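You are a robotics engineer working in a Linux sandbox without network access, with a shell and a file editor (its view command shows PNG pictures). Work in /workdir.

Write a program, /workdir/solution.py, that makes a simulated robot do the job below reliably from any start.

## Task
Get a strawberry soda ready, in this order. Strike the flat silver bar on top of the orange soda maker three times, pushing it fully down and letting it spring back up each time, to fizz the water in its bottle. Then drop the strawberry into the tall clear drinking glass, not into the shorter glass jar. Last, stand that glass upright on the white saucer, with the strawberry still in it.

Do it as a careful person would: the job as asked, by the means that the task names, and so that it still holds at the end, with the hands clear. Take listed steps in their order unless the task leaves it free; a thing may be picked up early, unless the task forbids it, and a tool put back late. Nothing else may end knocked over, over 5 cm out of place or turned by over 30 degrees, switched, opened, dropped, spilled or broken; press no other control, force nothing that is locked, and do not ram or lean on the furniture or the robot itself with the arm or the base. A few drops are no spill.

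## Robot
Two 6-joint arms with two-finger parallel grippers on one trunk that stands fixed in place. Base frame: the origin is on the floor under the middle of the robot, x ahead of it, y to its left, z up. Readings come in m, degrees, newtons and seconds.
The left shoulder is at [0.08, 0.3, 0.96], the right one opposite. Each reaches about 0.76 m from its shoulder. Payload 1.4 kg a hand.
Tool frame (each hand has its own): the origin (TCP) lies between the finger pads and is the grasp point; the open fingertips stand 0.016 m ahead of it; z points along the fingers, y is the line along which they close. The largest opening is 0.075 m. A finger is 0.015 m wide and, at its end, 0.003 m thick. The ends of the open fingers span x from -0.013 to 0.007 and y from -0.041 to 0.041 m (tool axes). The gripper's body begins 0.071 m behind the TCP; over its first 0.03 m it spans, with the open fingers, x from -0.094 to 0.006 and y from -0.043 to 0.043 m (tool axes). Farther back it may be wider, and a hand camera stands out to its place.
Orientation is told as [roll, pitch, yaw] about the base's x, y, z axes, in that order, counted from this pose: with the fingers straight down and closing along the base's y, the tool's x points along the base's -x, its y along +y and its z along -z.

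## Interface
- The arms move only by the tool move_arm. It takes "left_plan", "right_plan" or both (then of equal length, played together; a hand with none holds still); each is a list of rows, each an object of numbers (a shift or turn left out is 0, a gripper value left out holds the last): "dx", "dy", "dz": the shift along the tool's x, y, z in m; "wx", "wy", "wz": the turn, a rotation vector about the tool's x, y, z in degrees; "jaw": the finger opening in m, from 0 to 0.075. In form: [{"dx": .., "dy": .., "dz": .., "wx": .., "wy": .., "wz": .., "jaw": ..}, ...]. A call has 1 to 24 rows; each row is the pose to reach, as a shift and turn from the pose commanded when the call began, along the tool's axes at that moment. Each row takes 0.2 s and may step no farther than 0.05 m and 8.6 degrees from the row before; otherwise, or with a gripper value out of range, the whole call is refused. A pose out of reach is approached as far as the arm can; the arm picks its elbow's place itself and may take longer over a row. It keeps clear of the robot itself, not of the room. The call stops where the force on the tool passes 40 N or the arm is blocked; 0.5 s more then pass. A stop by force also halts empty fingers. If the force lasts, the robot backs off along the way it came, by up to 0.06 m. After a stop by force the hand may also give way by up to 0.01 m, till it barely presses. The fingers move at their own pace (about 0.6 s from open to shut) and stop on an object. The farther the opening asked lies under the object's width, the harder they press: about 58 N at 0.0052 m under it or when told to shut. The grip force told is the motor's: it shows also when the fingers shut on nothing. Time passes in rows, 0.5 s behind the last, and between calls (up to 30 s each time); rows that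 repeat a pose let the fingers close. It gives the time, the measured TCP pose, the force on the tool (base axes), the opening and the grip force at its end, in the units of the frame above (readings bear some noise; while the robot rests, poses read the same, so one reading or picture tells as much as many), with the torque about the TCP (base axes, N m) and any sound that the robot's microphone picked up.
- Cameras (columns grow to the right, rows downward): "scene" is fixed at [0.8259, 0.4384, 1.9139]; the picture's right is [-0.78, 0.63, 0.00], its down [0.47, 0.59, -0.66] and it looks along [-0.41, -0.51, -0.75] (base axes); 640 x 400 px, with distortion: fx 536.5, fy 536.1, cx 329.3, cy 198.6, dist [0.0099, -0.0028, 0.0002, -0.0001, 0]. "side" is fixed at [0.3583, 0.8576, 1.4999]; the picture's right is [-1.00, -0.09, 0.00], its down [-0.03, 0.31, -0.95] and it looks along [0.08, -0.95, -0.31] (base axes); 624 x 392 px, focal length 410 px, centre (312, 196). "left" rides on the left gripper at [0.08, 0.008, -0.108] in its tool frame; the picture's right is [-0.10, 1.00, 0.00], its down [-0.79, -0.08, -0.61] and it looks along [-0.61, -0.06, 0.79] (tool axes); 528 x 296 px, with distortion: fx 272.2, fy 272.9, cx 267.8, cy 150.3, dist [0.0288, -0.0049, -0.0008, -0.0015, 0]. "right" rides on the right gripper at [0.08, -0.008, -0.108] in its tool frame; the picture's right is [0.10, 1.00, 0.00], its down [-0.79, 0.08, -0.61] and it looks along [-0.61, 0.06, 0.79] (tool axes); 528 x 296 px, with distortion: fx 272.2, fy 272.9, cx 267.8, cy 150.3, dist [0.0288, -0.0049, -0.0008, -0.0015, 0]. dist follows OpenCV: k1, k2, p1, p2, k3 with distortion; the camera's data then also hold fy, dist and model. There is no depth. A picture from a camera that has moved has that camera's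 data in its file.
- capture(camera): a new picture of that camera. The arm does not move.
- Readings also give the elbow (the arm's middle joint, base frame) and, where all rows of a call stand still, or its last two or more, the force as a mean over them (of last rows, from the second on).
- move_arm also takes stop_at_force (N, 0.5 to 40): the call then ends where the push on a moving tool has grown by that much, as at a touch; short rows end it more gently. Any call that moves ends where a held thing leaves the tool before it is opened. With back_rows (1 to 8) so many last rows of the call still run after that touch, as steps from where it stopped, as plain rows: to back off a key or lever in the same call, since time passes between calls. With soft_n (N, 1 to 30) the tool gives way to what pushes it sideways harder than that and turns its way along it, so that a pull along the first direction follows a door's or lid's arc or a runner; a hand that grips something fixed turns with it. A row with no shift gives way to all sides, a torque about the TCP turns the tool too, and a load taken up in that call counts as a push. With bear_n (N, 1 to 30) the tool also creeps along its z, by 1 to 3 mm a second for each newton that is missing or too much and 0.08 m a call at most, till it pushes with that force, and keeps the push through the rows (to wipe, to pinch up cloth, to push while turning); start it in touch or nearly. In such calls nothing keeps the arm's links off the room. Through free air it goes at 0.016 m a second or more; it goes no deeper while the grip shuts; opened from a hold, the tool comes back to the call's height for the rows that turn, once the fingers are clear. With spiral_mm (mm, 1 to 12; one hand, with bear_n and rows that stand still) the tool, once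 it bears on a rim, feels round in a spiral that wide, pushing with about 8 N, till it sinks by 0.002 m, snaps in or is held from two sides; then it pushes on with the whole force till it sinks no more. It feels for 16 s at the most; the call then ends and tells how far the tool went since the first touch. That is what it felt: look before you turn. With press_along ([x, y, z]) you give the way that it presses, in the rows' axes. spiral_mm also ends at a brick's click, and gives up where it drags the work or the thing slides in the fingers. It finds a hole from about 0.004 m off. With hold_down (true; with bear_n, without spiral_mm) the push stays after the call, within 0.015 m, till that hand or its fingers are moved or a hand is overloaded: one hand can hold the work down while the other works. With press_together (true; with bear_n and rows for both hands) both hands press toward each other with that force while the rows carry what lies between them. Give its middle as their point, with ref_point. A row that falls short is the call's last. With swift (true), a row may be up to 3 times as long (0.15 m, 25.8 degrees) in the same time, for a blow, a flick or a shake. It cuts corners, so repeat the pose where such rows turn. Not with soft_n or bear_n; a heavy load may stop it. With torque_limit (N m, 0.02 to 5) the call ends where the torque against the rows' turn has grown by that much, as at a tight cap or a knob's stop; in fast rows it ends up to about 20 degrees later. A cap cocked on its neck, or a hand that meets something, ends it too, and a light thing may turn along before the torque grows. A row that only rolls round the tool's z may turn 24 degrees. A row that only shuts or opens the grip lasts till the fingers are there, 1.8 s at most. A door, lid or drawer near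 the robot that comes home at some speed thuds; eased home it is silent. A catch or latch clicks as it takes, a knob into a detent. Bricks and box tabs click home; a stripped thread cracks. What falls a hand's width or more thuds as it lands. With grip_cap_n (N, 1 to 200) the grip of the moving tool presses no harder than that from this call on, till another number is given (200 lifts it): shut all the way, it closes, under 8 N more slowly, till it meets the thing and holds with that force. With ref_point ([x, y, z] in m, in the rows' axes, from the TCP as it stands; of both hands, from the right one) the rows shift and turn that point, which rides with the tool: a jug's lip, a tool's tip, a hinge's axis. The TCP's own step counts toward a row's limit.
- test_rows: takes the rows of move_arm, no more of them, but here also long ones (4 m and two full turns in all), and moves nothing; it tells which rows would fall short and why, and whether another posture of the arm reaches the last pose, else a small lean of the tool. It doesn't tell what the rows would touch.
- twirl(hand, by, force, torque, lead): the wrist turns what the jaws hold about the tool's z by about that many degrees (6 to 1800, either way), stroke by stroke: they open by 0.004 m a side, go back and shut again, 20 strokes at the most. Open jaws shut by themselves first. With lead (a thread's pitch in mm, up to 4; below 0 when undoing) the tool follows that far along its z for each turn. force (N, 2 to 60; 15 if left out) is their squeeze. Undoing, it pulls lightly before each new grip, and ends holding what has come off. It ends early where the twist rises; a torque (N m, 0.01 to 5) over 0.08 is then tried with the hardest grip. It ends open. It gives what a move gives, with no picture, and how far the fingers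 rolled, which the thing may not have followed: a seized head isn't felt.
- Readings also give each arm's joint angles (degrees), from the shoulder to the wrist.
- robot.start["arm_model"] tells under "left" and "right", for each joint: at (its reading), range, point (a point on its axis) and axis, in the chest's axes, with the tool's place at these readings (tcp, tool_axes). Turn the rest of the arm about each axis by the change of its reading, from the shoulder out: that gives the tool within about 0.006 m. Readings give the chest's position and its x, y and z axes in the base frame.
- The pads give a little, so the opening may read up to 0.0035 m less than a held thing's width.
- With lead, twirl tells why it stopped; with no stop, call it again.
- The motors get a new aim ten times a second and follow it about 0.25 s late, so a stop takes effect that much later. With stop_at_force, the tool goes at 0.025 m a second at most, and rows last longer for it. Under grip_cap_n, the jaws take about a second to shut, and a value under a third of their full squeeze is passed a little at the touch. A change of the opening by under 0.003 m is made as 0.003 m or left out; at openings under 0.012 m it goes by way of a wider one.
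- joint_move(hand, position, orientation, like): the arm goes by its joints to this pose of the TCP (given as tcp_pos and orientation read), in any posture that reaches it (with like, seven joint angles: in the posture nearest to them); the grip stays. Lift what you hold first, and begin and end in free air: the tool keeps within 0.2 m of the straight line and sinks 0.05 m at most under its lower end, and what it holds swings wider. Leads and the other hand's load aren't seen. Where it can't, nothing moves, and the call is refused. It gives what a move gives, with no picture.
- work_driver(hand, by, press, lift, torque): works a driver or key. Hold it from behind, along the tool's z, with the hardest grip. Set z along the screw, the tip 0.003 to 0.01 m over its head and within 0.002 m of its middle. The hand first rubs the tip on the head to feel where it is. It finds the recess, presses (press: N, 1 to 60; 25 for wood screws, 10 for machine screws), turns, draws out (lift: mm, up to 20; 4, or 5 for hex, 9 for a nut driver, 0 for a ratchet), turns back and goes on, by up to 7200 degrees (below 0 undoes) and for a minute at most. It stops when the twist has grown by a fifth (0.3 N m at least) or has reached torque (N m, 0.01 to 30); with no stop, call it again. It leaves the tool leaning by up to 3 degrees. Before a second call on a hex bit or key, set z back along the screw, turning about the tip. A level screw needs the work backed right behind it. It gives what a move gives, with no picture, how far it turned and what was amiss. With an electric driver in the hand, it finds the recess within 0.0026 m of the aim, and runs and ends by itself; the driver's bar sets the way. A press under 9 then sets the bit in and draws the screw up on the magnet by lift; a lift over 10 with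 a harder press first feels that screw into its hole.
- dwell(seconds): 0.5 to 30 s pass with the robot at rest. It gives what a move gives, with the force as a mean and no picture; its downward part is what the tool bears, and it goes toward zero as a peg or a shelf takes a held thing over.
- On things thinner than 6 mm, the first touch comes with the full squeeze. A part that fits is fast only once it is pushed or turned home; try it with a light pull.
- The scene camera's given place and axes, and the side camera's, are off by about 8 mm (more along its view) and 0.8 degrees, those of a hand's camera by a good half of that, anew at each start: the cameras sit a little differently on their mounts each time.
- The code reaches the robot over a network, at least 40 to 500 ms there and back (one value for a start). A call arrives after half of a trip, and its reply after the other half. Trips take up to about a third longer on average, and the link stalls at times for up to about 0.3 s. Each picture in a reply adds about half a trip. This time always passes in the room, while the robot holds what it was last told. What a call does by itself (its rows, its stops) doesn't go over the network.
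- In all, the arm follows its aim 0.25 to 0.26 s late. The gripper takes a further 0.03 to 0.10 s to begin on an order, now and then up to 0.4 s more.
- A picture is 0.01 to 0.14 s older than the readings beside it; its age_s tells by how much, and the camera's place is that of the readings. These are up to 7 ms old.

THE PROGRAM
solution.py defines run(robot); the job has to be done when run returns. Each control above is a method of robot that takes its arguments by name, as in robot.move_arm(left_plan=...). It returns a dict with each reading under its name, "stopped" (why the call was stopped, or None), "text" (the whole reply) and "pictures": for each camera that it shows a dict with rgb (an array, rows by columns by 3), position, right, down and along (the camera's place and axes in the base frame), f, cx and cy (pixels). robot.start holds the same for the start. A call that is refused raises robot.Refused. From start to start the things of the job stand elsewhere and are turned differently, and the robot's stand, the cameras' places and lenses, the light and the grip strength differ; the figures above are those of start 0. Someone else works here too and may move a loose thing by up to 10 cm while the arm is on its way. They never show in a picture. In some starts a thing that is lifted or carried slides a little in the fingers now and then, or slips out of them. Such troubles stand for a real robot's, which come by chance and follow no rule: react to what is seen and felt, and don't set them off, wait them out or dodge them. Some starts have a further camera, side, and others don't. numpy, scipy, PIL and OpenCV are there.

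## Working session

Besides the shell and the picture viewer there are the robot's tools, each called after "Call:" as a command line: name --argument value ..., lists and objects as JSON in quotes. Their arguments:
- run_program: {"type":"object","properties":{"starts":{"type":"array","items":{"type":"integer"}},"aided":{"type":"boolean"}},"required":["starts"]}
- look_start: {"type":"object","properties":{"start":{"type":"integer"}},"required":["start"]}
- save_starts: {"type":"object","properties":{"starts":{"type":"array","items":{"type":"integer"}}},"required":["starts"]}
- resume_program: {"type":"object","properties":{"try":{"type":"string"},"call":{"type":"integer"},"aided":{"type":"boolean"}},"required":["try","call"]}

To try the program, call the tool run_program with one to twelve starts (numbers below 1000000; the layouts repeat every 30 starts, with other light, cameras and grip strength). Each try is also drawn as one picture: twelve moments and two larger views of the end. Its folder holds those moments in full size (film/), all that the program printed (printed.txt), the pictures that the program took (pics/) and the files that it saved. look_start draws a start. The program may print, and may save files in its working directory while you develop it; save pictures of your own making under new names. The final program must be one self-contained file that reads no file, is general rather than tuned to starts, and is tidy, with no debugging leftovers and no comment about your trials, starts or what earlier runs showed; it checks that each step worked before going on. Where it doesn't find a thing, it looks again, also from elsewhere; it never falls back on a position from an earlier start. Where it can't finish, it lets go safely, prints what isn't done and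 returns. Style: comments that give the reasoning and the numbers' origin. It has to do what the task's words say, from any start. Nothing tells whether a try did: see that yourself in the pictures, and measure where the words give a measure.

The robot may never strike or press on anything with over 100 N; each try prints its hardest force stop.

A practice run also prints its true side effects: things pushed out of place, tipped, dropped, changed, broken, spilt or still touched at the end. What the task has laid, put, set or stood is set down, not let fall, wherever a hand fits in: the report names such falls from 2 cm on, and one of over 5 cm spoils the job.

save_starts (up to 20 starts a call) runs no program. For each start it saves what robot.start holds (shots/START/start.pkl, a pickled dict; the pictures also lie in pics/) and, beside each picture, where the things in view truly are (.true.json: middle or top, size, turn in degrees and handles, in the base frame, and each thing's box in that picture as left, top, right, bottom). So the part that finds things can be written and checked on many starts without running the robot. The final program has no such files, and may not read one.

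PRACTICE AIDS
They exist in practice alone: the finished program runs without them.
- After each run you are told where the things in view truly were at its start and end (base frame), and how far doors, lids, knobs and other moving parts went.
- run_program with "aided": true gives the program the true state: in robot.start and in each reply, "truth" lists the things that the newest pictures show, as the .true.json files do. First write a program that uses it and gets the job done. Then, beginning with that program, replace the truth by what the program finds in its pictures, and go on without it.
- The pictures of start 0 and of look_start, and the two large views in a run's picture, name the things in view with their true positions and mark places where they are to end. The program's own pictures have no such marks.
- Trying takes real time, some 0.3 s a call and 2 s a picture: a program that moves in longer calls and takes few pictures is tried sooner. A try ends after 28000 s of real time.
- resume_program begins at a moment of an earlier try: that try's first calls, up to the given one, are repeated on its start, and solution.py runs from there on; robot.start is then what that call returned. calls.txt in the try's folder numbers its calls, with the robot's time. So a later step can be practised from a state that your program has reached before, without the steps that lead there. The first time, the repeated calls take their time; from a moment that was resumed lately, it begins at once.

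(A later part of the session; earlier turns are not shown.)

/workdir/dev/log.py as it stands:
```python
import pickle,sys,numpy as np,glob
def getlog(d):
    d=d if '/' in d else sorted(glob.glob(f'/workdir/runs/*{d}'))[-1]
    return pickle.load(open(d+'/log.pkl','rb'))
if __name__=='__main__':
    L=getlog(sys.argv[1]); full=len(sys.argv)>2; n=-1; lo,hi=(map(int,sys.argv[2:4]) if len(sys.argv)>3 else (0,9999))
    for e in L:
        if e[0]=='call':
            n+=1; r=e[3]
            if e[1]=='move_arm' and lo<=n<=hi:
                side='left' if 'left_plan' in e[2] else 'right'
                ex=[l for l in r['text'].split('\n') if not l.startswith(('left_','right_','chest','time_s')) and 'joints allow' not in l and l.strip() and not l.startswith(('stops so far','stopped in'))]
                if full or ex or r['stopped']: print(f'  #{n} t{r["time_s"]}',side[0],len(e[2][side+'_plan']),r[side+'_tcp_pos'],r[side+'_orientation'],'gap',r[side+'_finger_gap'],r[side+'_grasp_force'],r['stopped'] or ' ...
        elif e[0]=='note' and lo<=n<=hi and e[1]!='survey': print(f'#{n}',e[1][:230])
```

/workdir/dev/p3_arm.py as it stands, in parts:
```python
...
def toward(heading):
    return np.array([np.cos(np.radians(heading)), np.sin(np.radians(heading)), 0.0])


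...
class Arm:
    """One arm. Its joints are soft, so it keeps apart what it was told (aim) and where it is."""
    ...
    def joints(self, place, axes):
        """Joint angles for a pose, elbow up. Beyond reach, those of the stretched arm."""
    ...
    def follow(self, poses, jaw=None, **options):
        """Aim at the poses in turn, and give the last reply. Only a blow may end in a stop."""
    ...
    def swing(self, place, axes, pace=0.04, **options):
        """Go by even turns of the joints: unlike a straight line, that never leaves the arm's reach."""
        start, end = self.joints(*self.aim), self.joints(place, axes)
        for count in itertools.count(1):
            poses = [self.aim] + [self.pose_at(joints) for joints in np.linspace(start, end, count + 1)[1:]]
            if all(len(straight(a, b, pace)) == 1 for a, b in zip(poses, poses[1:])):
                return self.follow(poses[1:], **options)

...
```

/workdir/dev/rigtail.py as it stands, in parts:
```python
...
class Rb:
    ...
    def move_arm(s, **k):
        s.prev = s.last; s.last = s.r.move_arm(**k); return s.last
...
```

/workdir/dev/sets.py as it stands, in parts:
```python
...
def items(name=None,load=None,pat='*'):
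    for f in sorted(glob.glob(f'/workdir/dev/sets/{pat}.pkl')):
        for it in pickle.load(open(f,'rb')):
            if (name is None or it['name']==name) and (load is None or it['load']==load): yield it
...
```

View /workdir/dev/o.png

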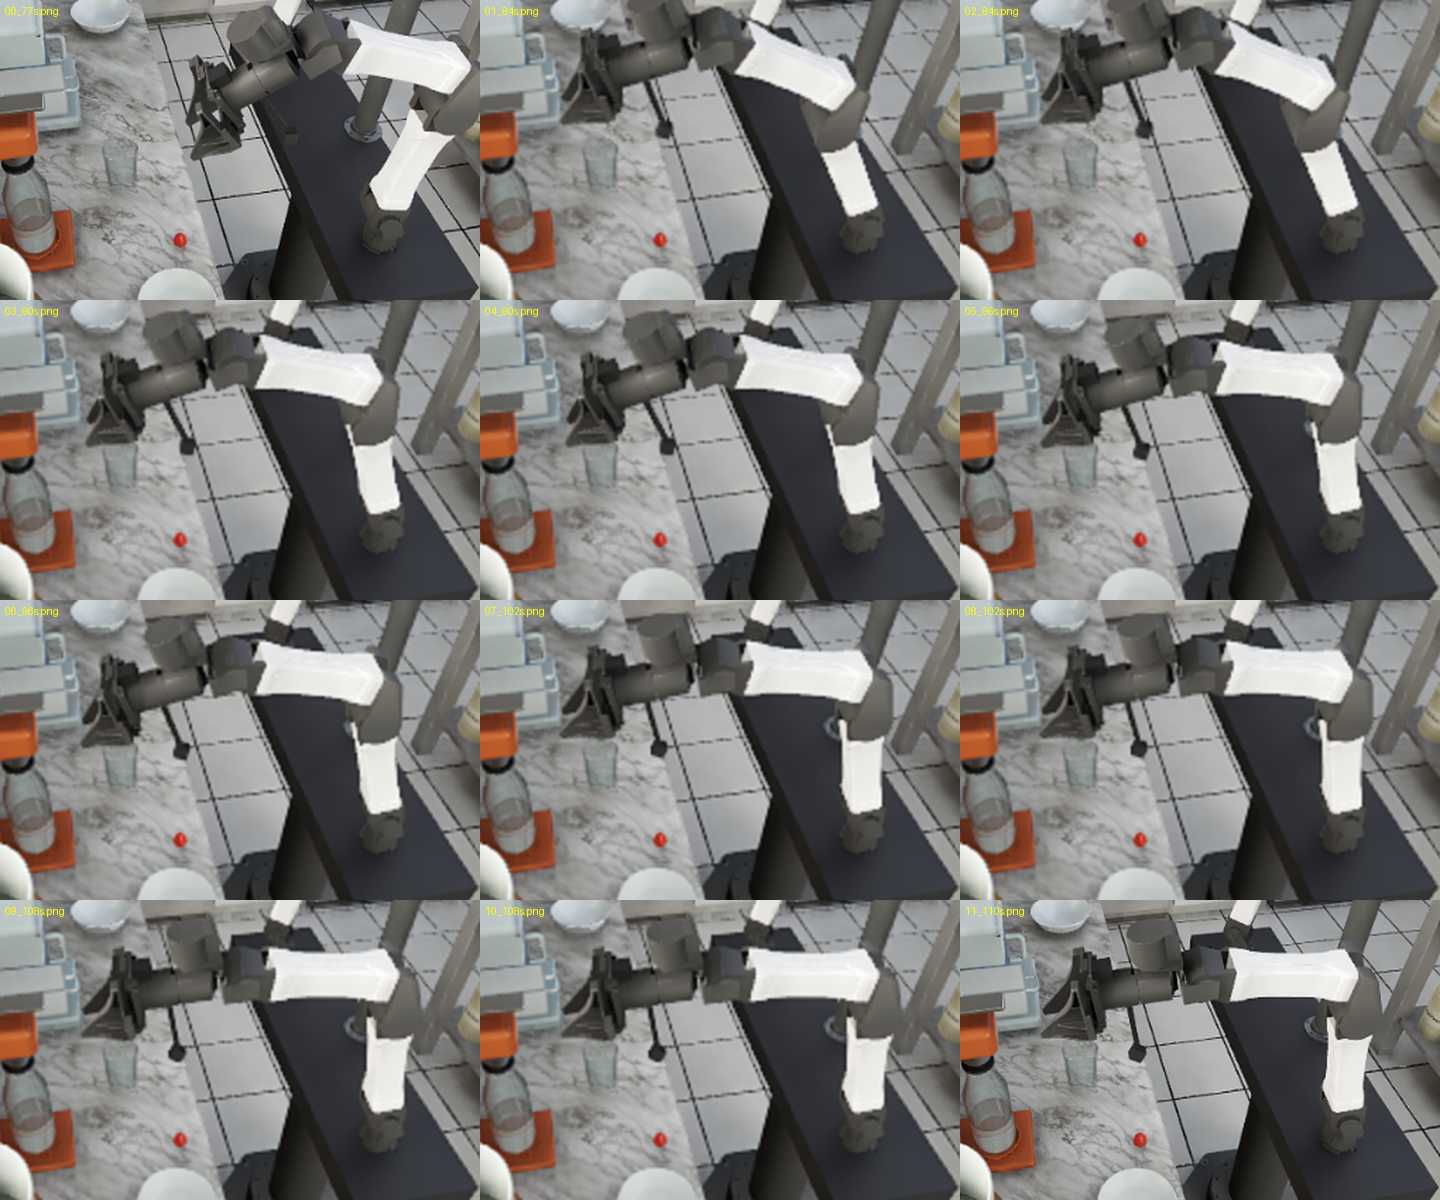

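```bash
cd /workdir/dev; python3 - <<'E'
from log import getlog
calls=[e for e in getlog('095_start36') if e[0]=='call']
open('rig24.py','w').write('''
def note(*a, **k): pass
ROWS = %r
def run(robot):
    arm = Arm(robot, "left")
    def grey(): return cv2.cvtColor(robot.capture(camera='left')['pictures']['left']['rgb'], cv2.COLOR_RGB2GRAY)[:110].astype(np.float32)
    home = arm.aim
    poses = [(home[0] + home[1] @ [r['dx'], r['dy'], r['dz']], home[1] @ Rotation.from_rotvec([r['wx'], r['wy'], r['wz']], degrees=True).as_matrix()) for r in ROWS]
    print([np.degrees(arm.joints(*p)[2]).round(1) for p in poses])
    def series(tag, r):
        es = [r['left_joint angles'][3]]; ims = [grey()]; t = r['time_s']
        for s in (0.5, 0.5, 0.5, 0.5, 5):
            r = robot.dwell(seconds=s); es.append(r['left_joint angles'][3]); ims.append(grey())
        print(tag, t, es, [round(cv2.phaseCorrelate(ims[-1], im)[0][1], 1) for im in ims[:-1]])
        arm.swing(*home, jaw=0.075); print('   home', robot.dwell(seconds=3)['time_s'])
    series('same', arm.follow(poses, 0.05))
    series('again', arm.follow(poses, 0.05))
    series('no jaw', arm.follow(poses))
    series('slow', arm.swing(*poses[-1], pace=0.012))
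    for back in (0.002, 0.004, 0.007):
        series(f'back {back}', arm.swing(poses[-1][0] - back * toward(-6), poses[-1][1]))
    for back in (-0.003, -0.006):
        series(f'back {back}', arm.follow(poses[:-1] + [(poses[-1][0] - back * toward(-6), poses[-1][1])]))
''' % calls[45][2]['left_plan'])
E
cat p0_head.py p1_vis.py p2_find.py p3_arm.py rig24.py > ../solution.py
```

```text
(no output)
```

Call:
resume_program --try "095_start36" --call 44 --aided true

```text
start 36: the program ran to its end; ended at 232 s after 126 calls; force stops 0; side effects: none; picture: runs/102_start36/film.png
truly, at the start (base frame, m): soda maker lever middle [0.766, 0.22, 1.245], turned to -0.0 degrees (shut 0.0, open 8.0); strawberry middle [0.459, 0.263, 0.905], turned 101.0 degrees; water glass middle [0.55, 0.098, 0.945], turned -168.0 degrees; saucer middle [0.492, 0.396, 0.902], turned -27.0 degrees; berry bowl middle [0.53, -0.5, 0.916], turned 90.0 degrees; spoon drawer middle [0.601, -0.135, 0.748], slid to 0.0 (shut 0.0, open 0.359); utensil drawer middle [0.6, 0.45, 0.748], slid to 0.0 (shut 0.0, open 0.359); scrub brush middle [0.51, 0.64, 0.925], turned 90.0 degrees; ice maker water jug middle [0.709, -0.256, 0.995], turned -90.0 degrees; soda maker bottle middle [0.73, 0.22, 1.012], turned -90.0 degrees; ice bin middle [0.71, -0.144, 0.965], turned -90.0 degrees
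truly, at the end (base frame, m): soda maker lever middle [0.766, 0.22, 1.245], turned to -0.0 degrees (shut 0.0, open 8.0); strawberry middle [0.459, 0.263, 0.905], turned 101.0 degrees; water glass middle [0.55, 0.098, 0.945], turned -168.0 degrees; saucer middle [0.492, 0.396, 0.902], turned -27.0 degrees; soda maker seal middle [0.73, 0.22, 1.138], slid to -0.0 (shut 0.0, open 0.008); soda maker bottle middle [0.73, 0.22, 1.012], turned -90.0 degrees; berry bowl middle [0.53, -0.5, 0.916], turned 90.0 degrees; water filter tap middle [0.73, 0.467, 1.068], turned to -0.0 degrees (shut 0.0, open 90.0); soda maker middle [0.78, 0.22, 1.055], turned -90.0 degrees; water filter crock middle [0.78, 0.5, 1.143], turned -90.0 degrees
truly, parts that move: soda maker lever turns from 0 (shut) to 8 (open) degrees: -0 at the start, -0 to -0 on the way, -0 at the end; spoon drawer slides from 0 (shut) to 359 (open) mm: 0 at the start, 0 to 0 on the way, 0 at the end; utensil drawer slides from 0 (shut) to 359 (open) mm: 0 at the start, 0 to 0 on the way, 0 at the end; soda maker seal slides from 0 (shut) to 8 (open) mm: -0 at the start, -0 to -0 on the way, -0 at the end; ice maker button slides from 0 (shut) to 4 (open) mm: -0 at the start, -0 to -0 on the way, -0 at the end; water filter tap turns from 0 (shut) to 90 (open) degrees: -0 at the start, -0 to -0 on the way, -0 at the end
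[np.float64(69.4), np.float64(61.5), np.float64(53.7), np.float64(46.1), np.float64(38.9)]
same 78.5 [33.8, 33.9, 34.0, 34.0, 34.0, 34.1] [-0.4, -0.8, -0.7, -0.5, -0.4]
   home 93.8
again 95.5 [36.5, 36.5, 36.6, 36.6, 36.6, 36.7] [-0.1, -1.2, -1.0, -0.8, -0.7]
   home 110.9
no jaw 112.4 [36.9, 36.4, 36.4, 36.4, 36.4, 36.5] [-0.2, -1.2, -1.1, -0.9, -0.8]
   home 127.9
slow 131.8 [35.2, 35.1, 35.1, 35.1, 35.1, 35.1] [0.0, 0.0, 0.0, 0.0, 0.0]
   home 147.2
back 0.002 148.7 [36.0, 37.2, 37.2, 37.2, 37.2, 37.2] [-0.2, 0.2, 0.2, 0.1, 0.1]
   home 164.1
back 0.004 165.7 [37.1, 37.3, 37.3, 37.4, 37.4, 37.5] [-0.3, -1.0, -0.8, -0.7, -0.5]
   home 181.0
back 0.007 182.6 [39.8, 40.0, 41.1, 41.2, 41.2, 41.2] [-0.5, -0.1, -0.2, -0.2, -0.1]
   home 197.9
back -0.003 199.6 [28.2, 27.3, 27.8, 27.8, 27.8, 27.9] [0.2, -0.6, 0.0, 0.0, 0.0]
   home 214.9
back -0.006 216.5 [30.6, 30.7, 30.7, 30.7, 30.7, 30.8] [0.1, -0.1, -0.1, -0.1, -0.1]
   home 231.9
```

```bash
cd /workdir/dev; cat > t94.py <<'E'
import cv2,glob,sys,numpy as np
def shift(ref,im):
    g=lambda f: cv2.GaussianBlur(cv2.cvtColor(cv2.imread(f),cv2.COLOR_BGR2GRAY),(0,0),1).astype(np.float32)
    a,b=g(ref),g(im); out=[]
    for x0,x1 in ((15,110),(440,515)):
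        t=a[70:170,x0:x1]; r=cv2.matchTemplate(b[:250,x0-10:x1+10],t,cv2.TM_CCOEFF_NORMED); y,x=np.unravel_index(r.argmax(),r.shape); out.append((r.max(),y-70))
    return max(out)[1]
run,k=sys.argv[1],int(sys.argv[2])
fs=[f for f in sorted(glob.glob(f'/workdir/runs/{run}/pics/*_left.png'))][int(sys.argv[3]):]
for i in range(0,len(fs)-k+1,k): print(i//k,[int(shift(fs[i+k-1],f)) for f in fs[i:i+k-1]])
E
for r in 102_start36 101_start36 099_start36; do ls ../runs/$r/pics/*_left.png | wc -l; done; python3 t94.py 102_start36 6 0; python3 t94.py 101_start36 4 0;  python3 t94.py 099_start36 4 0; python3 t94.py 097_start36 7 0
```

```text
55
60
72
0 [0, -14, 0, 0, 0]
1 [7, -8, 0, 0, 0]
2 [1, -10, 0, 0, 0]
3 [-4, 0, 0, 0, 0]
4 [0, -16, 0, 0, 0]
5 [3, -11, 0, 0, 0]
6 [-2, -6, -3, 0, 0]
7 [-14, -40, -2, 0, 0]
8 [3, -34, 0, 0, 0]
0 [-11, -1, 0]
1 [-1, -1, -1]
2 [0, 0, 0]
3 [-1, 0, 0]
4 [0, 0, 0]
5 [-14, 0, 0]
6 [-3, -1, 0]
7 [13, 1, 1]
8 [-2, 0, 0]
9 [1, 1, 1]
10 [-3, 0, 0]
11 [-19, 0, 0]
12 [-4, -1, 0]
13 [17, 1, 0]
14 [3, 1, 0]
0 [-1, 0, 0]
1 [0, 0, 0]
2 [0, 0, 0]
3 [0, 0, 0]
4 [0, 0, 0]
5 [0, 0, 0]
6 [1, 0, 0]
7 [0, 0, 0]
8 [0, 0, 0]
9 [0, 0, 0]
10 [0, 0, 0]
11 [0, 0, 0]
12 [-1, 0, 0]
13 [0, 0, 0]
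14 [0, 0, 0]
15 [0, 0, 0]
16 [0, 0, 0]
17 [-7, 0, 0]
0 [-13, -15, -15, -11, -8, -4]
1 [2, 2, 4, 5, 5, 3]
2 [-7, -7, -6, -6, -8, -6]
3 [13, 13, 13, 12, 9, 6]
4 [0, 0, 0, 0, 0, 0]
5 [0, 0, 0, 0, 0, 0]
```

```bash
cd /workdir/dev; python3 log.py 095_start38 68 104 | cut -c1-200
```

```text
  #68 t117.2 l 7 [0.2653, 0.4416, 1.1112] [1.3, -23.5, 34.2] gap 0.0201 0.0  
  #69 t120.4 r 13 [0.4442, -0.1096, 1.0558] [-0.1, -25.1, 26.2] gap 0.075 0.0  
#70 glass [[[0.5470, -0.0600, 0.9000], 0.8100, 1.0000], [[0.5480, -0.0600, 0.8990], 0.8100, 1.0000]] true [0.548, -0.074, 0.945]
  #71 t122.6 r 4 [0.3745, -0.0123, 1.0544] [0.0, -20.2, 42.4] gap 0.075 0.0  
#72 strawberry [[[0.4420, 0.0720, 0.9000], 0.7800, 1.0000]] true [0.449, 0.058, 0.905]
#72 berry plan right [44.2214, 25.0000] 44.2214
  #73 t124.0 r 3 [0.4238, 0.0579, 1.0537] [0.0, -34.8, 44.4] gap 0.049 0.0  
  #74 t125.2 r 3 [0.4226, 0.0588, 0.9705] [0.2, -25.7, 44.4] gap 0.049 0.2  
#75 strawberry [[[0.4440, 0.0660, 0.8990], 0.7700, 1.0000]] true [0.449, 0.058, 0.905]
  #76 t126.4 r 2 [0.4314, 0.059, 0.9439] [-0.2, -25.4, 44.8] gap 0.049 0.0  
  #77 t127.2 r 1 [0.434, 0.0552, 0.9374] [-0.3, -25.0, 44.8] gap 0.049 0.1  
  #78 t128.1 r 1 [0.434, 0.0551, 0.9375] [-0.3, -25.0, 44.7] gap 0.049 0.0  
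  #79 t128.9 r 1 [0.4338, 0.0552, 0.9417] [-0.3, -25.1, 44.8] gap 0.049 0.0  
#80 strawberry [[[0.4470, 0.0640, 0.8980], 0.7700, 1.0000]] true [0.449, 0.058, 0.905]
  #81 t130.0 r 1 [0.444, 0.0625, 0.9305] [-0.1, -25.3, 44.6] gap 0.049 0.0  
  #82 t130.8 r 1 [0.4443, 0.0625, 0.927] [-0.1, -25.3, 44.7] gap 0.049 0.1  
  #83 t131.6 r 1 [0.4442, 0.0617, 0.9198] [-0.1, -24.9, 44.6] gap 0.049 0.0  
  #84 t132.4 r 1 [0.4439, 0.0617, 0.9155] [-0.1, -24.8, 44.6] gap 0.049 0.1  
  #85 t133.3 r 1 [0.4435, 0.0613, 0.914] [-0.1, -24.9, 44.6] gap 0.049 0.0  
  #86 t134.1 r 1 [0.4437, 0.0612, 0.9136] [0.2, -24.9, 44.5] gap 0.049 0.2  
#86 lowest [0.0001, 0.0003, -0.004] -0.0004
  #87 t134.9 r 1 [0.4436, 0.0611, 0.9137] [0.2, -24.9, 44.5] gap 0.049 0.0  
  #88 t135.7 r 1 [0.4436, 0.0611, 0.9137] [0.3, -24.9, 44.5] gap 0.049 0.4  
  #89 t136.5 r 1 [0.4436, 0.061, 0.914] [0.3, -24.9, 44.5] gap 0.049 0.0  
  #90 t137.3 r 1 [0.4436, 0.0609, 0.9142] [0.3, -24.9, 44.5] gap 0.049 0.0  
  #91 t138.2 r 1 [0.4436, 0.0615, 0.915] [0.3, -24.9, 44.6] gap 0.049 0.1  
#91 straddle [0.0, 0.0006, -0.0026]
  #92 t140.9 r 1 [0.4437, 0.0611, 0.9161] [0.2, -24.9, 44.6] gap 0.0253 0.0  
#92 strawberry gap 0.0255 0.0253 0.0000
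  #93 t141.9 r 1 [0.4437, 0.0612, 0.9161] [0.2, -24.9, 44.6] gap 0.0493 0.2  
  #94 t144.1 r 1 [0.4437, 0.0612, 0.9161] [0.2, -24.9, 44.6] gap 0.0243 0.0  
#94 strawberry gap 0.0245 0.0243 0.0000
  #95 t145.1 r 1 [0.4437, 0.0612, 0.916] [0.2, -24.9, 44.6] gap 0.0483 0.0  
  #96 t147.2 r 1 [0.4437, 0.0612, 0.9161] [0.2, -24.9, 44.6] gap 0.0241 0.0  
#96 strawberry gap 0.0235 0.0241 0.0000
  #97 t148.2 r 1 [0.4438, 0.0612, 0.9161] [0.2, -24.9, 44.6] gap 0.0473 0.0  
  #98 t150.4 r 1 [0.4438, 0.0612, 0.9161] [0.2, -24.9, 44.6] gap 0.0224 2.4  
#98 strawberry gap 0.0233 0.0224 2.4000
  #99 t151.6 r 3 [0.4445, 0.0607, 0.9482] [0.1, -25.4, 44.6] gap 0.0224 1.5  
  #100 t153.0 r 4 [0.441, 0.0619, 1.0442] [0.2, -39.0, 45.0] gap 0.0224 1.5  
  #101 t154.8 r 6 [0.4694, -0.0914, 1.0573] [-0.1, -25.6, 27.3] gap 0.0224 1.9  
#102 glass [[[0.5510, -0.0620, 0.8960], 0.6000, 0.7900], [[0.5500, -0.0630, 0.8960], 0.5900, 0.7800]] true [0.548, -0.074, 0.945]
  #103 t157.1 r 4 [0.5442, -0.0613, 1.0595] [-0.2, -43.7, 26.6] gap 0.0224 1.4  
  #104 t158.0 r 1 [0.5435, -0.0708, 1.0439] [0.0, -43.6, 26.3] gap 0.0224 1.3  
```

```bash
cd /workdir/dev; cat > ../solution.py <<'E'
def run(robot):
    r = robot.start
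    print(r['time_s'], r['right_finger_gap'], r['right_force'], [t for t in r.get('truth', []) if t['name'] == 'strawberry'])
    robot.capture(camera='right')
E
```

```text
(no output)
```

Call:
resume_program --try "095_start38" --call 92 --aided true

```text
start 38: the program ran to its end; ended at 141 s after 1 calls; force stops 0; side effects: berry broken; picture: runs/103_start38/film.png
truly, at the start (base frame, m): soda maker lever middle [0.766, 0.17, 1.245], turned to -0.0 degrees (shut 0.0, open 8.0); strawberry middle [0.449, 0.058, 0.905], turned 106.0 degrees; water glass middle [0.548, -0.074, 0.945], turned -32.0 degrees; saucer middle [0.564, 0.209, 0.902], turned 97.0 degrees; berry bowl middle [0.53, -0.55, 0.916], turned 90.0 degrees; utensil drawer middle [0.6, 0.4, 0.748], slid to 0.0 (shut 0.0, open 0.359); spoon drawer middle [0.601, -0.185, 0.748], slid to 0.0 (shut 0.0, open 0.359); scrub brush middle [0.51, 0.59, 0.925], turned 90.0 degrees; ice maker water jug middle [0.709, -0.306, 0.995], turned -90.0 degrees; ice bin middle [0.71, -0.194, 0.965], turned -90.0 degrees
truly, at the end (base frame, m): soda maker lever middle [0.766, 0.17, 1.245], turned to -0.0 degrees (shut 0.0, open 8.0); strawberry middle [0.449, 0.059, 0.905], turned 106.0 degrees; water glass middle [0.548, -0.074, 0.945], turned -32.0 degrees; saucer middle [0.564, 0.209, 0.902], turned 97.0 degrees; soda maker bottle middle [0.73, 0.17, 1.012], turned -90.0 degrees; spoon drawer middle [0.601, -0.185, 0.748], slid to 0.0 (shut 0.0, open 0.359); scrub brush middle [0.51, 0.59, 0.925], turned 90.0 degrees; ice bin middle [0.71, -0.194, 0.965], turned -90.0 degrees; soda maker seal middle [0.73, 0.17, 1.138], slid to -0.0 (shut 0.0, open 0.008); utensil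 drawer middle [0.6, 0.4, 0.748], slid to 0.0 (shut 0.0, open 0.359); soda maker middle [0.78, 0.17, 1.055], turned -90.0 degrees
truly, parts that move: soda maker lever turns from 0 (shut) to 8 (open) degrees: -0 at the start, -0 to 1.8 on the way, -0 at the end; utensil drawer slides from 0 (shut) to 359 (open) mm: 0 at the start, 0 to 0 on the way, 0 at the end; spoon drawer slides from 0 (shut) to 359 (open) mm: 0 at the start, 0 to 0 on the way, 0 at the end; water filter tap turns from 0 (shut) to 90 (open) degrees: -0 at the start, -0 to -0 on the way, -0 at the end; soda maker seal slides from 0 (shut) to 8 (open) mm: -0 at the start, -0 to 1.7 on the way, -0 at the end; ice maker button slides from 0 (shut) to 4 (open) mm: -0 at the start, -0 to -0 on the way, -0 at the end
140.9 0.0253 [-1.3, -1.1, 0.1] [{'name': 'strawberry', 'centre': [0.449, 0.059, 0.905], 'size': [0.027, 0.027, 0.031], 'yaw': 106.0, 'tilt': 0, 'foot_top_z': [0.89, 0.921]}]
```

```bash
cd /workdir/dev; cat > ../solution.py <<'E'
def run(robot):
    print(robot.start['time_s'], robot.start['right_tcp_pos'], robot.start['right_force'], robot.start['right_wrist_torque'])
    r = robot.move_arm(right_plan=[dict(jaw=0.0255)], grip_cap_n=5)
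    print(r['time_s'], r['right_tcp_pos'], r['right_finger_gap'], r['right_grasp_force'], r['right_force'], r['right_wrist_torque'])
    print([l for l in r['text'].split('\n') if not l.startswith(('left', 'right', 'chest'))])
E
python3 - <<'E'
import sys; sys.path.insert(0,'/workdir/dev')
from log import getlog
calls=[e for e in getlog('095_start38') if e[0]=='call']
for n in range(81,95):
    e=calls[n]; r=e[3]; print(n,[{a:round(b,4) for a,b in x.items() if abs(b)>1e-6} for x in e[2].get('right_plan',[])],r['right_tcp_pos'],r['right_force'],r['right_wrist_torque'],r['right_joint angles'])
E
```

```text
81 [{'dx': -0.0049, 'dy': -0.0027, 'dz': 0.0156}] [0.444, 0.0625, 0.9305] [4.7, 6.0, 1.8] [-0.06, 0.02, -0.02] [43.3, 47.4, 0.0, 50.0, 57.2, 89.5, -1.2]
82 [{'dx': 0.0017, 'dz': 0.0036}] [0.4443, 0.0625, 0.927] [1.7, 1.7, 1.8] [-0.05, -0.01, -0.04] [43.3, 47.5, 0.0, 50.6, 56.6, 89.5, -1.2]
83 [{'dx': 0.0017, 'dz': 0.0036}] [0.4442, 0.0617, 0.9198] [3.3, 3.0, 3.3] [-0.09, 0.06, -0.05] [43.2, 47.5, 0.0, 52.2, 55.4, 89.5, -1.3]
84 [{'dx': 0.0017, 'dz': 0.0036}] [0.4439, 0.0617, 0.9155] [7.1, 7.1, 2.9] [-0.07, 0.07, -0.03] [43.2, 47.5, 0.0, 53.1, 54.6, 89.5, -1.3]
85 [{'dx': 0.0017, 'dz': 0.0036}] [0.4435, 0.0613, 0.914] [4.9, 5.4, 3.9] [0.02, 0.01, 0.0] [43.2, 47.2, 0.0, 54.0, 53.9, 89.5, -1.3]
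86 [{'dx': 0.0017, 'dz': 0.0036}] [0.4437, 0.0612, 0.9136] [5.4, 6.4, 5.8] [-0.01, 0.08, -0.03] [43.1, 47.2, 0.0, 54.1, 53.8, 89.2, -1.3]
87 [{'dx': -0.0008, 'dz': -0.0018}] [0.4436, 0.0611, 0.9137] [4.0, 3.7, 4.3] [0.01, 0.06, -0.07] [43.1, 47.2, 0.0, 54.1, 53.8, 89.2, -1.3]
88 [{'dx': -0.0008, 'dz': -0.0018}] [0.4436, 0.0611, 0.9137] [1.5, 2.0, 2.3] [0.0, 0.03, -0.05] [43.1, 47.2, 0.0, 54.1, 53.8, 89.1, -1.3]
89 [{'dx': -0.0008, 'dz': -0.0018}] [0.4436, 0.061, 0.914] [3.5, 3.5, 1.6] [-0.04, 0.05, -0.04] [43.1, 47.1, 0.0, 54.1, 53.8, 89.1, -1.3]
90 [{'dx': -0.0008, 'dz': -0.0018}] [0.4436, 0.0609, 0.9142] [-3.5, -3.2, -3.9] [0.08, -0.06, -0.07] [43.1, 47.1, 0.0, 54.1, 53.9, 89.1, -1.3]
91 [{'dx': -0.0008, 'dz': -0.0018}] [0.4436, 0.0615, 0.915] [-3.6, -4.0, -1.7] [0.04, -0.02, -0.03] [43.1, 47.1, 0.0, 53.9, 54.1, 89.2, -1.3]
92 [{'jaw': 0.0255}] [0.4437, 0.0611, 0.9161] [-0.8, -0.6, 0.1] [0.0, -0.02, 0.0] [43.1, 47.3, 0.0, 53.5, 54.4, 89.2, -1.4]
93 [{'jaw': 0.049}] [0.4437, 0.0612, 0.9161] [-1.6, -0.6, -0.5] [-0.02, -0.01, -0.03] [43.1, 47.3, 0.0, 53.4, 54.4, 89.2, -1.4]
94 [{'jaw': 0.0245}] [0.4437, 0.0612, 0.9161] [-1.4, -0.4, 0.0] [-0.03, 0.02, -0.02] [43.1, 47.3, 0.0, 53.4, 54.4, 89.2, -1.4]
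```

Call:
resume_program --try "095_start38" --call 91 --aided true

```text
start 38: the program ran to its end; ended at 141 s after 1 calls; force stops 0; side effects: berry broken; picture: runs/104_start38/film.png
truly, at the start (base frame, m): soda maker lever middle [0.766, 0.17, 1.245], turned to -0.0 degrees (shut 0.0, open 8.0); strawberry middle [0.449, 0.058, 0.905], turned 106.0 degrees; water glass middle [0.548, -0.074, 0.945], turned -32.0 degrees; saucer middle [0.564, 0.209, 0.902], turned 97.0 degrees; berry bowl middle [0.53, -0.55, 0.916], turned 90.0 degrees; utensil drawer middle [0.6, 0.4, 0.748], slid to 0.0 (shut 0.0, open 0.359); spoon drawer middle [0.601, -0.185, 0.748], slid to 0.0 (shut 0.0, open 0.359); scrub brush middle [0.51, 0.59, 0.925], turned 90.0 degrees; ice maker water jug middle [0.709, -0.306, 0.995], turned -90.0 degrees; ice bin middle [0.71, -0.194, 0.965], turned -90.0 degrees
truly, at the end (base frame, m): soda maker lever middle [0.766, 0.17, 1.245], turned to -0.0 degrees (shut 0.0, open 8.0); strawberry middle [0.449, 0.059, 0.905], turned 106.0 degrees; water glass middle [0.548, -0.074, 0.945], turned -32.0 degrees; saucer middle [0.564, 0.209, 0.902], turned 97.0 degrees; soda maker bottle middle [0.73, 0.17, 1.012], turned -90.0 degrees; spoon drawer middle [0.601, -0.185, 0.748], slid to 0.0 (shut 0.0, open 0.359); scrub brush middle [0.51, 0.59, 0.925], turned 90.0 degrees; ice bin middle [0.71, -0.194, 0.965], turned -90.0 degrees; soda maker seal middle [0.73, 0.17, 1.138], slid to -0.0 (shut 0.0, open 0.008); utensil drawer middle [0.6, 0.4, 0.748], slid to 0.0 (shut 0.0, open 0.359); soda maker middle [0.78, 0.17, 1.055], turned -90.0 degrees
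truly, parts that move: soda maker lever turns from 0 (shut) to 8 (open) degrees: -0 at the start, -0 to 1.8 on the way, -0 at the end; utensil drawer slides from 0 (shut) to 359 (open) mm: 0 at the start, 0 to 0 on the way, 0 at the end; spoon drawer slides from 0 (shut) to 359 (open) mm: 0 at the start, 0 to 0 on the way, 0 at the end; water filter tap turns from 0 (shut) to 90 (open) degrees: -0 at the start, -0 to -0 on the way, -0 at the end; soda maker seal slides from 0 (shut) to 8 (open) mm: -0 at the start, -0 to 1.7 on the way, -0 at the end; ice maker button slides from 0 (shut) to 4 (open) mm: -0 at the start, -0 to -0 on the way, -0 at the end
138.2 [0.4435, 0.0614, 0.9151] [-4.5, -3.6, -1.3] [0.04, -0.03, -0.01]
140.9 [0.4436, 0.0609, 0.9161] 0.0253 0.1 [-1.0, -0.9, 0.1] [0.02, 0.01, 0.01]
['time_s: 140.9', 'stops so far: 3']
```

```bash
cd /workdir/dev; cat > ../solution.py <<'E'
def run(robot):
    r = robot.move_arm(right_plan=[dict(dx=-0.0008, dz=-0.0018)])
    print(r['time_s'], r['right_tcp_pos'])
    r = robot.move_arm(right_plan=[dict(jaw=0.0255)], grip_cap_n=5)
    print(r['time_s'], r['right_tcp_pos'], r['right_finger_gap'], r['right_grasp_force'], r['right_force'], r['right_wrist_torque'])
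E
```

```text
(no output)
```

Call:
resume_program --try "095_start38" --call 91 --aided true

```text
start 38: the program ran to its end; ended at 141 s after 2 calls; force stops 0; side effects: berry is still touched; picture: runs/105_start38/film.png
truly, at the start (base frame, m): soda maker lever middle [0.766, 0.17, 1.245], turned to -0.0 degrees (shut 0.0, open 8.0); strawberry middle [0.449, 0.058, 0.905], turned 106.0 degrees; water glass middle [0.548, -0.074, 0.945], turned -32.0 degrees; saucer middle [0.564, 0.209, 0.902], turned 97.0 degrees; berry bowl middle [0.53, -0.55, 0.916], turned 90.0 degrees; utensil drawer middle [0.6, 0.4, 0.748], slid to 0.0 (shut 0.0, open 0.359); spoon drawer middle [0.601, -0.185, 0.748], slid to 0.0 (shut 0.0, open 0.359); scrub brush middle [0.51, 0.59, 0.925], turned 90.0 degrees; ice maker water jug middle [0.709, -0.306, 0.995], turned -90.0 degrees; ice bin middle [0.71, -0.194, 0.965], turned -90.0 degrees
truly, at the end (base frame, m): soda maker lever middle [0.766, 0.17, 1.245], turned to -0.0 degrees (shut 0.0, open 8.0); strawberry middle [0.448, 0.057, 0.906], turned 106.0 degrees; water glass middle [0.548, -0.074, 0.945], turned -32.0 degrees; saucer middle [0.564, 0.209, 0.902], turned 97.0 degrees; soda maker bottle middle [0.73, 0.17, 1.012], turned -90.0 degrees; scrub brush middle [0.51, 0.59, 0.925], turned 90.0 degrees; ice bin middle [0.71, -0.194, 0.965], turned -90.0 degrees; soda maker seal middle [0.73, 0.17, 1.138], slid to -0.0 (shut 0.0, open 0.008); utensil drawer middle [0.6, 0.4, 0.748], slid to 0.0 (shut 0.0, open 0.359); soda maker middle [0.78, 0.17, 1.055], turned -90.0 degrees
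truly, parts that move: soda maker lever turns from 0 (shut) to 8 (open) degrees: -0 at the start, -0 to -0 on the way, -0 at the end; utensil drawer slides from 0 (shut) to 359 (open) mm: 0 at the start, 0 to 0 on the way, 0 at the end; spoon drawer slides from 0 (shut) to 359 (open) mm: 0 at the start, 0 to 0 on the way, 0 at the end; soda maker seal slides from 0 (shut) to 8 (open) mm: -0 at the start, -0 to -0 on the way, -0 at the end
139.0 [0.4436, 0.0613, 0.9182]
141.0 [0.4442, 0.0604, 0.9175] 0.0255 2.9 [-8.5, -7.4, -3.4] [0.08, -0.02, -0.04]
```

```bash
cd /workdir/dev; cat > ../solution.py <<'E'
def run(robot):
    r = robot.move_arm(right_plan=[dict(dx=0.0)])
    print(r['time_s'], r['right_tcp_pos'])
    r = robot.move_arm(right_plan=[dict(jaw=0.0255)], grip_cap_n=5)
    print(r['time_s'], r['right_tcp_pos'], r['right_finger_gap'], r['right_grasp_force'], r['right_force'], r['right_wrist_torque'])
E
```

```text
(no output)
```

Call:
resume_program --try "095_start38" --call 91 --aided true

```text
start 38: the program ran to its end; ended at 141 s after 2 calls; force stops 0; side effects: berry is still touched; picture: runs/106_start38/film.png
truly, at the start (base frame, m): soda maker lever middle [0.766, 0.17, 1.245], turned to -0.0 degrees (shut 0.0, open 8.0); strawberry middle [0.449, 0.058, 0.905], turned 106.0 degrees; water glass middle [0.548, -0.074, 0.945], turned -32.0 degrees; saucer middle [0.564, 0.209, 0.902], turned 97.0 degrees; berry bowl middle [0.53, -0.55, 0.916], turned 90.0 degrees; utensil drawer middle [0.6, 0.4, 0.748], slid to 0.0 (shut 0.0, open 0.359); spoon drawer middle [0.601, -0.185, 0.748], slid to 0.0 (shut 0.0, open 0.359); scrub brush middle [0.51, 0.59, 0.925], turned 90.0 degrees; ice maker water jug middle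 [0.709, -0.306, 0.995], turned -90.0 degrees; ice bin middle [0.71, -0.194, 0.965], turned -90.0 degrees
truly, at the end (base frame, m): soda maker lever middle [0.766, 0.17, 1.245], turned to -0.0 degrees (shut 0.0, open 8.0); strawberry middle [0.449, 0.059, 0.906], turned 106.0 degrees; water glass middle [0.548, -0.074, 0.945], turned -32.0 degrees; saucer middle [0.564, 0.209, 0.902], turned 97.0 degrees; soda maker bottle middle [0.73, 0.17, 1.012], turned -90.0 degrees; scrub brush middle [0.51, 0.59, 0.925], turned 90.0 degrees; ice bin middle [0.71, -0.194, 0.965], turned -90.0 degrees; soda maker seal middle [0.73, 0.17, 1.138], slid to -0.0 (shut 0.0, open 0.008); utensil drawer middle [0.6, 0.4, 0.748], slid to 0.0 (shut 0.0, open 0.359); soda maker middle [0.78, 0.17, 1.055], turned -90.0 degrees
truly, parts that move: soda maker lever turns from 0 (shut) to 8 (open) degrees: -0 at the start, -0 to -0 on the way, -0 at the end; utensil drawer slides from 0 (shut) to 359 (open) mm: 0 at the start, 0 to 0 on the way, 0 at the end; spoon drawer slides from 0 (shut) to 359 (open) mm: 0 at the start, 0 to 0 on the way, 0 at the end; soda maker seal slides from 0 (shut) to 8 (open) mm: -0 at the start, -0 to -0 on the way, -0 at the end
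139.0 [0.4435, 0.0614, 0.9152]
141.2 [0.4446, 0.0619, 0.9165] 0.0248 4.8 [3.2, 3.1, 1.9] [-0.03, 0.1, -0.02]
```

```bash
cd /workdir/dev; cat > ../solution.py <<'E'
def run(robot):
    r = robot.move_arm(right_plan=[dict(dx=-0.0008 * 2, dz=-0.0018 * 2)])
    print(r['time_s'], r['right_tcp_pos'])
    r = robot.move_arm(right_plan=[dict(jaw=0.0255)], grip_cap_n=5)
    print(r['time_s'], r['right_tcp_pos'], r['right_finger_gap'], r['right_grasp_force'], r['right_force'], r['right_wrist_torque'])
E
```

```text
(no output)
```

Call:
resume_program --try "095_start38" --call 90 --aided true

```text
start 38: the program ran to its end; ended at 141 s after 2 calls; force stops 0; side effects: berry broken; picture: runs/107_start38/film.png
truly, at the start (base frame, m): soda maker lever middle [0.766, 0.17, 1.245], turned to -0.0 degrees (shut 0.0, open 8.0); strawberry middle [0.449, 0.058, 0.905], turned 106.0 degrees; water glass middle [0.548, -0.074, 0.945], turned -32.0 degrees; saucer middle [0.564, 0.209, 0.902], turned 97.0 degrees; berry bowl middle [0.53, -0.55, 0.916], turned 90.0 degrees; utensil drawer middle [0.6, 0.4, 0.748], slid to 0.0 (shut 0.0, open 0.359); spoon drawer middle [0.601, -0.185, 0.748], slid to 0.0 (shut 0.0, open 0.359); scrub brush middle [0.51, 0.59, 0.925], turned 90.0 degrees; ice maker water jug middle [0.709, -0.306, 0.995], turned -90.0 degrees; ice bin middle [0.71, -0.194, 0.965], turned -90.0 degrees
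truly, at the end (base frame, m): soda maker lever middle [0.766, 0.17, 1.245], turned to -0.0 degrees (shut 0.0, open 8.0); strawberry middle [0.448, 0.058, 0.905], turned 105.0 degrees; water glass middle [0.548, -0.074, 0.945], turned -32.0 degrees; saucer middle [0.564, 0.209, 0.902], turned 97.0 degrees; soda maker bottle middle [0.73, 0.17, 1.012], turned -90.0 degrees; spoon drawer middle [0.601, -0.185, 0.748], slid to 0.0 (shut 0.0, open 0.359); scrub brush middle [0.51, 0.59, 0.925], turned 90.0 degrees; ice bin middle [0.71, -0.194, 0.965], turned -90.0 degrees; soda maker seal middle [0.73, 0.17, 1.138], slid to -0.0 (shut 0.0, open 0.008); utensil drawer middle [0.6, 0.4, 0.748], slid to 0.0 (shut 0.0, open 0.359); soda maker middle [0.78, 0.17, 1.055], turned -90.0 degrees
truly, parts that move: soda maker lever turns from 0 (shut) to 8 (open) degrees: -0 at the start, -0 to 1.8 on the way, -0 at the end; utensil drawer slides from 0 (shut) to 359 (open) mm: 0 at the start, 0 to 0 on the way, 0 at the end; spoon drawer slides from 0 (shut) to 359 (open) mm: 0 at the start, 0 to 0 on the way, 0 at the end; water filter tap turns from 0 (shut) to 90 (open) degrees: -0 at the start, -0 to -0 on the way, -0 at the end; soda maker seal slides from 0 (shut) to 8 (open) mm: -0 at the start, -0 to 1.7 on the way, -0 at the end; ice maker button slides from 0 (shut) to 4 (open) mm: -0 at the start, -0 to -0 on the way, -0 at the end
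138.2 [0.4436, 0.0614, 0.9177]
140.9 [0.4443, 0.061, 0.9184] 0.0253 0.1 [2.3, 2.4, 1.1] [0.01, 0.05, -0.03]
```

```bash
cd /workdir/dev; python3 log.py 078_start38 77 90 | cut -c1-150; cat > t95.py <<'E'
# first closings on the berry: duration, rise in the closing, result
import sys,glob,os,numpy as np
from log import getlog
for d in sorted(sum([glob.glob(f'/workdir/runs/{p}_start*') for p in sys.argv[1:]],[])):
    if not os.path.exists(d+'/log.pkl'): continue
    try: L=getlog(d)
    except Exception: continue
    calls=[]; out=[]; flag=False
    for e in L:
        if e[0]=='note' and e[1].startswith('straddle'): flag=True
        if e[0]=='call':
            calls.append(e)
            if flag and e[1]=='move_arm':
                flag=False; s='left' if 'left_plan' in e[2] else 'right'; r=e[3]; zs=[c[3][s+'_tcp_pos'][2] for c in calls[-12:] if c[1]=='move_arm']; lo=min(zs[:-1])
                p=calls[-2][3]; trip=p['time_s']-calls[-3][3].get('time_s',0)
                out.append(f"#{len(calls)-1} dur {r['time_s']-p['time_s']-trip:.1f} risen {1000*(zs[-2]-lo):.1f} then {1000*(zs[-1]-zs[-2]):+.1f} gap {r[s+'_finger_gap']} {r[s+'_grasp_force']}N e{r[s+'_joint angles'][3]:.0f}")
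    print(d.split('/')[-1],' | '.join(out))
E
python3 t95.py 078 095
```

```text
#77 strawberry [[[0.4460, 0.0630, 0.8980], 0.7600, 1.0000]] true [0.449, 0.058, 0.905]
  #78 t127.6 r 1 [0.4423, 0.0586, 0.9278] [0.0, -25.2, 44.1] gap 0.049 0.0  
  #79 t128.4 r 1 [0.4438, 0.0598, 0.9278] [0.0, -25.6, 44.1] gap 0.049 0.1  
  #80 t129.3 r 1 [0.4439, 0.0596, 0.9233] [-0.1, -25.5, 44.1] gap 0.049 0.1  
  #81 t130.1 r 1 [0.4441, 0.0598, 0.9194] [-0.1, -25.5, 44.1] gap 0.049 0.1  
  #82 t130.9 r 1 [0.444, 0.0595, 0.9139] [-0.1, -25.3, 44.1] gap 0.049 0.1  
  #83 t131.7 r 1 [0.4441, 0.0596, 0.9136] [0.0, -25.4, 44.1] gap 0.049 0.0  
#83 lowest [0.0007, -0.0003, -0.0042] -0.0016
  #84 t132.5 r 1 [0.4441, 0.0594, 0.9138] [0.2, -25.5, 44.1] gap 0.049 0.0  
  #85 t133.3 r 1 [0.4438, 0.0594, 0.9136] [0.2, -25.5, 44.1] gap 0.049 0.5  
  #86 t134.2 r 1 [0.4437, 0.0595, 0.9143] [0.2, -25.5, 44.1] gap 0.049 0.2  
  #87 t135.0 r 1 [0.4438, 0.059, 0.9145] [0.2, -25.4, 44.1] gap 0.049 0.0  
#87 straddle [0.0004, -0.0009, -0.0033]
  #88 t137.7 r 1 [0.4443, 0.0587, 0.915] [0.0, -25.1, 44.2] gap 0.0253 0.1  
#88 strawberry gap 0.0255 0.0253 0.1000
  #89 t138.7 r 1 [0.4443, 0.0588, 0.9145] [0.0, -25.1, 44.2] gap 0.0493 0.0  
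  #90 t141.0 r 1 [0.4443, 0.0587, 0.9144] [0.0, -25.1, 44.2] gap 0.0243 0.0  
#90 strawberry gap 0.0248 0.0243 0.0000
078_start14 #92 dur 1.2 risen 1.7 then +1.7 gap 0.0256 3.0N e63
078_start16 #92 dur 1.5 risen 2.6 then -0.3 gap 0.0248 4.3N e56
078_start18 #88 dur 1.2 risen 3.5 then -0.3 gap 0.025 5.4N e62
078_start25 #100 dur 1.2 risen 1.4 then +0.9 gap 0.0255 2.0N e96
078_start26 #103 dur 1.3 risen 2.1 then -0.5 gap 0.0249 4.8N e48
078_start38 #88 dur 1.9 risen 0.9 then +0.5 gap 0.0253 0.1N e55
078_start52 #122 dur 0.9 risen 2.7 then -0.9 gap 0.028 0.0N e31 | #176 dur 0.9 risen 1.7 then +14.9 gap 0.03 0.1N e22
078_start66 #88 dur 1.6 risen 1.8 then +0.9 gap 0.0246 4.9N e96
078_start70 #93 dur 1.2 risen 1.6 then +0.1 gap 0.0253 2.7N e112
078_start72 #82 dur 1.5 risen 1.5 then +3.2 gap 0.0246 4.3N e49
095_start36 
095_start38 #92 dur 1.8 risen 1.4 then +1.1 gap 0.0253 0.0N e54
095_start41 #107 dur 1.4 risen 0.9 then +0.2 gap 0.0249 4.3N e35
095_start43 #82 dur 1.3 risen 2.9 then +0.7 gap 0.0252 3.5N e72
095_start50 #95 dur 1.7 risen 1.5 then -0.8 gap 0.0248 5.2N e66
095_start52 #87 dur 1.5 risen 1.6 then +2.2 gap 0.0242 1.3N e50
095_start66 #95 dur 1.6 risen 1.2 then +0.2 gap 0.0249 5.3N e97
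095_start70 #93 dur 1.1 risen 1.4 then +2.1 gap 0.0253 2.9N e111
095_start71 #93 dur 1.4 risen 2.1 then -2.1 gap 0.0269 0.0N e40
095_start73 #82 dur 1.6 risen 1.3 then +0.2 gap 0.0248 5.1N e73
095_start74 #86 dur 1.4 risen 3.4 then +0.7 gap 0.025 4.5N e64
095_start75 #87 dur 1.3 risen 3.2 then -1.8 gap 0.025 0.0N e67
```

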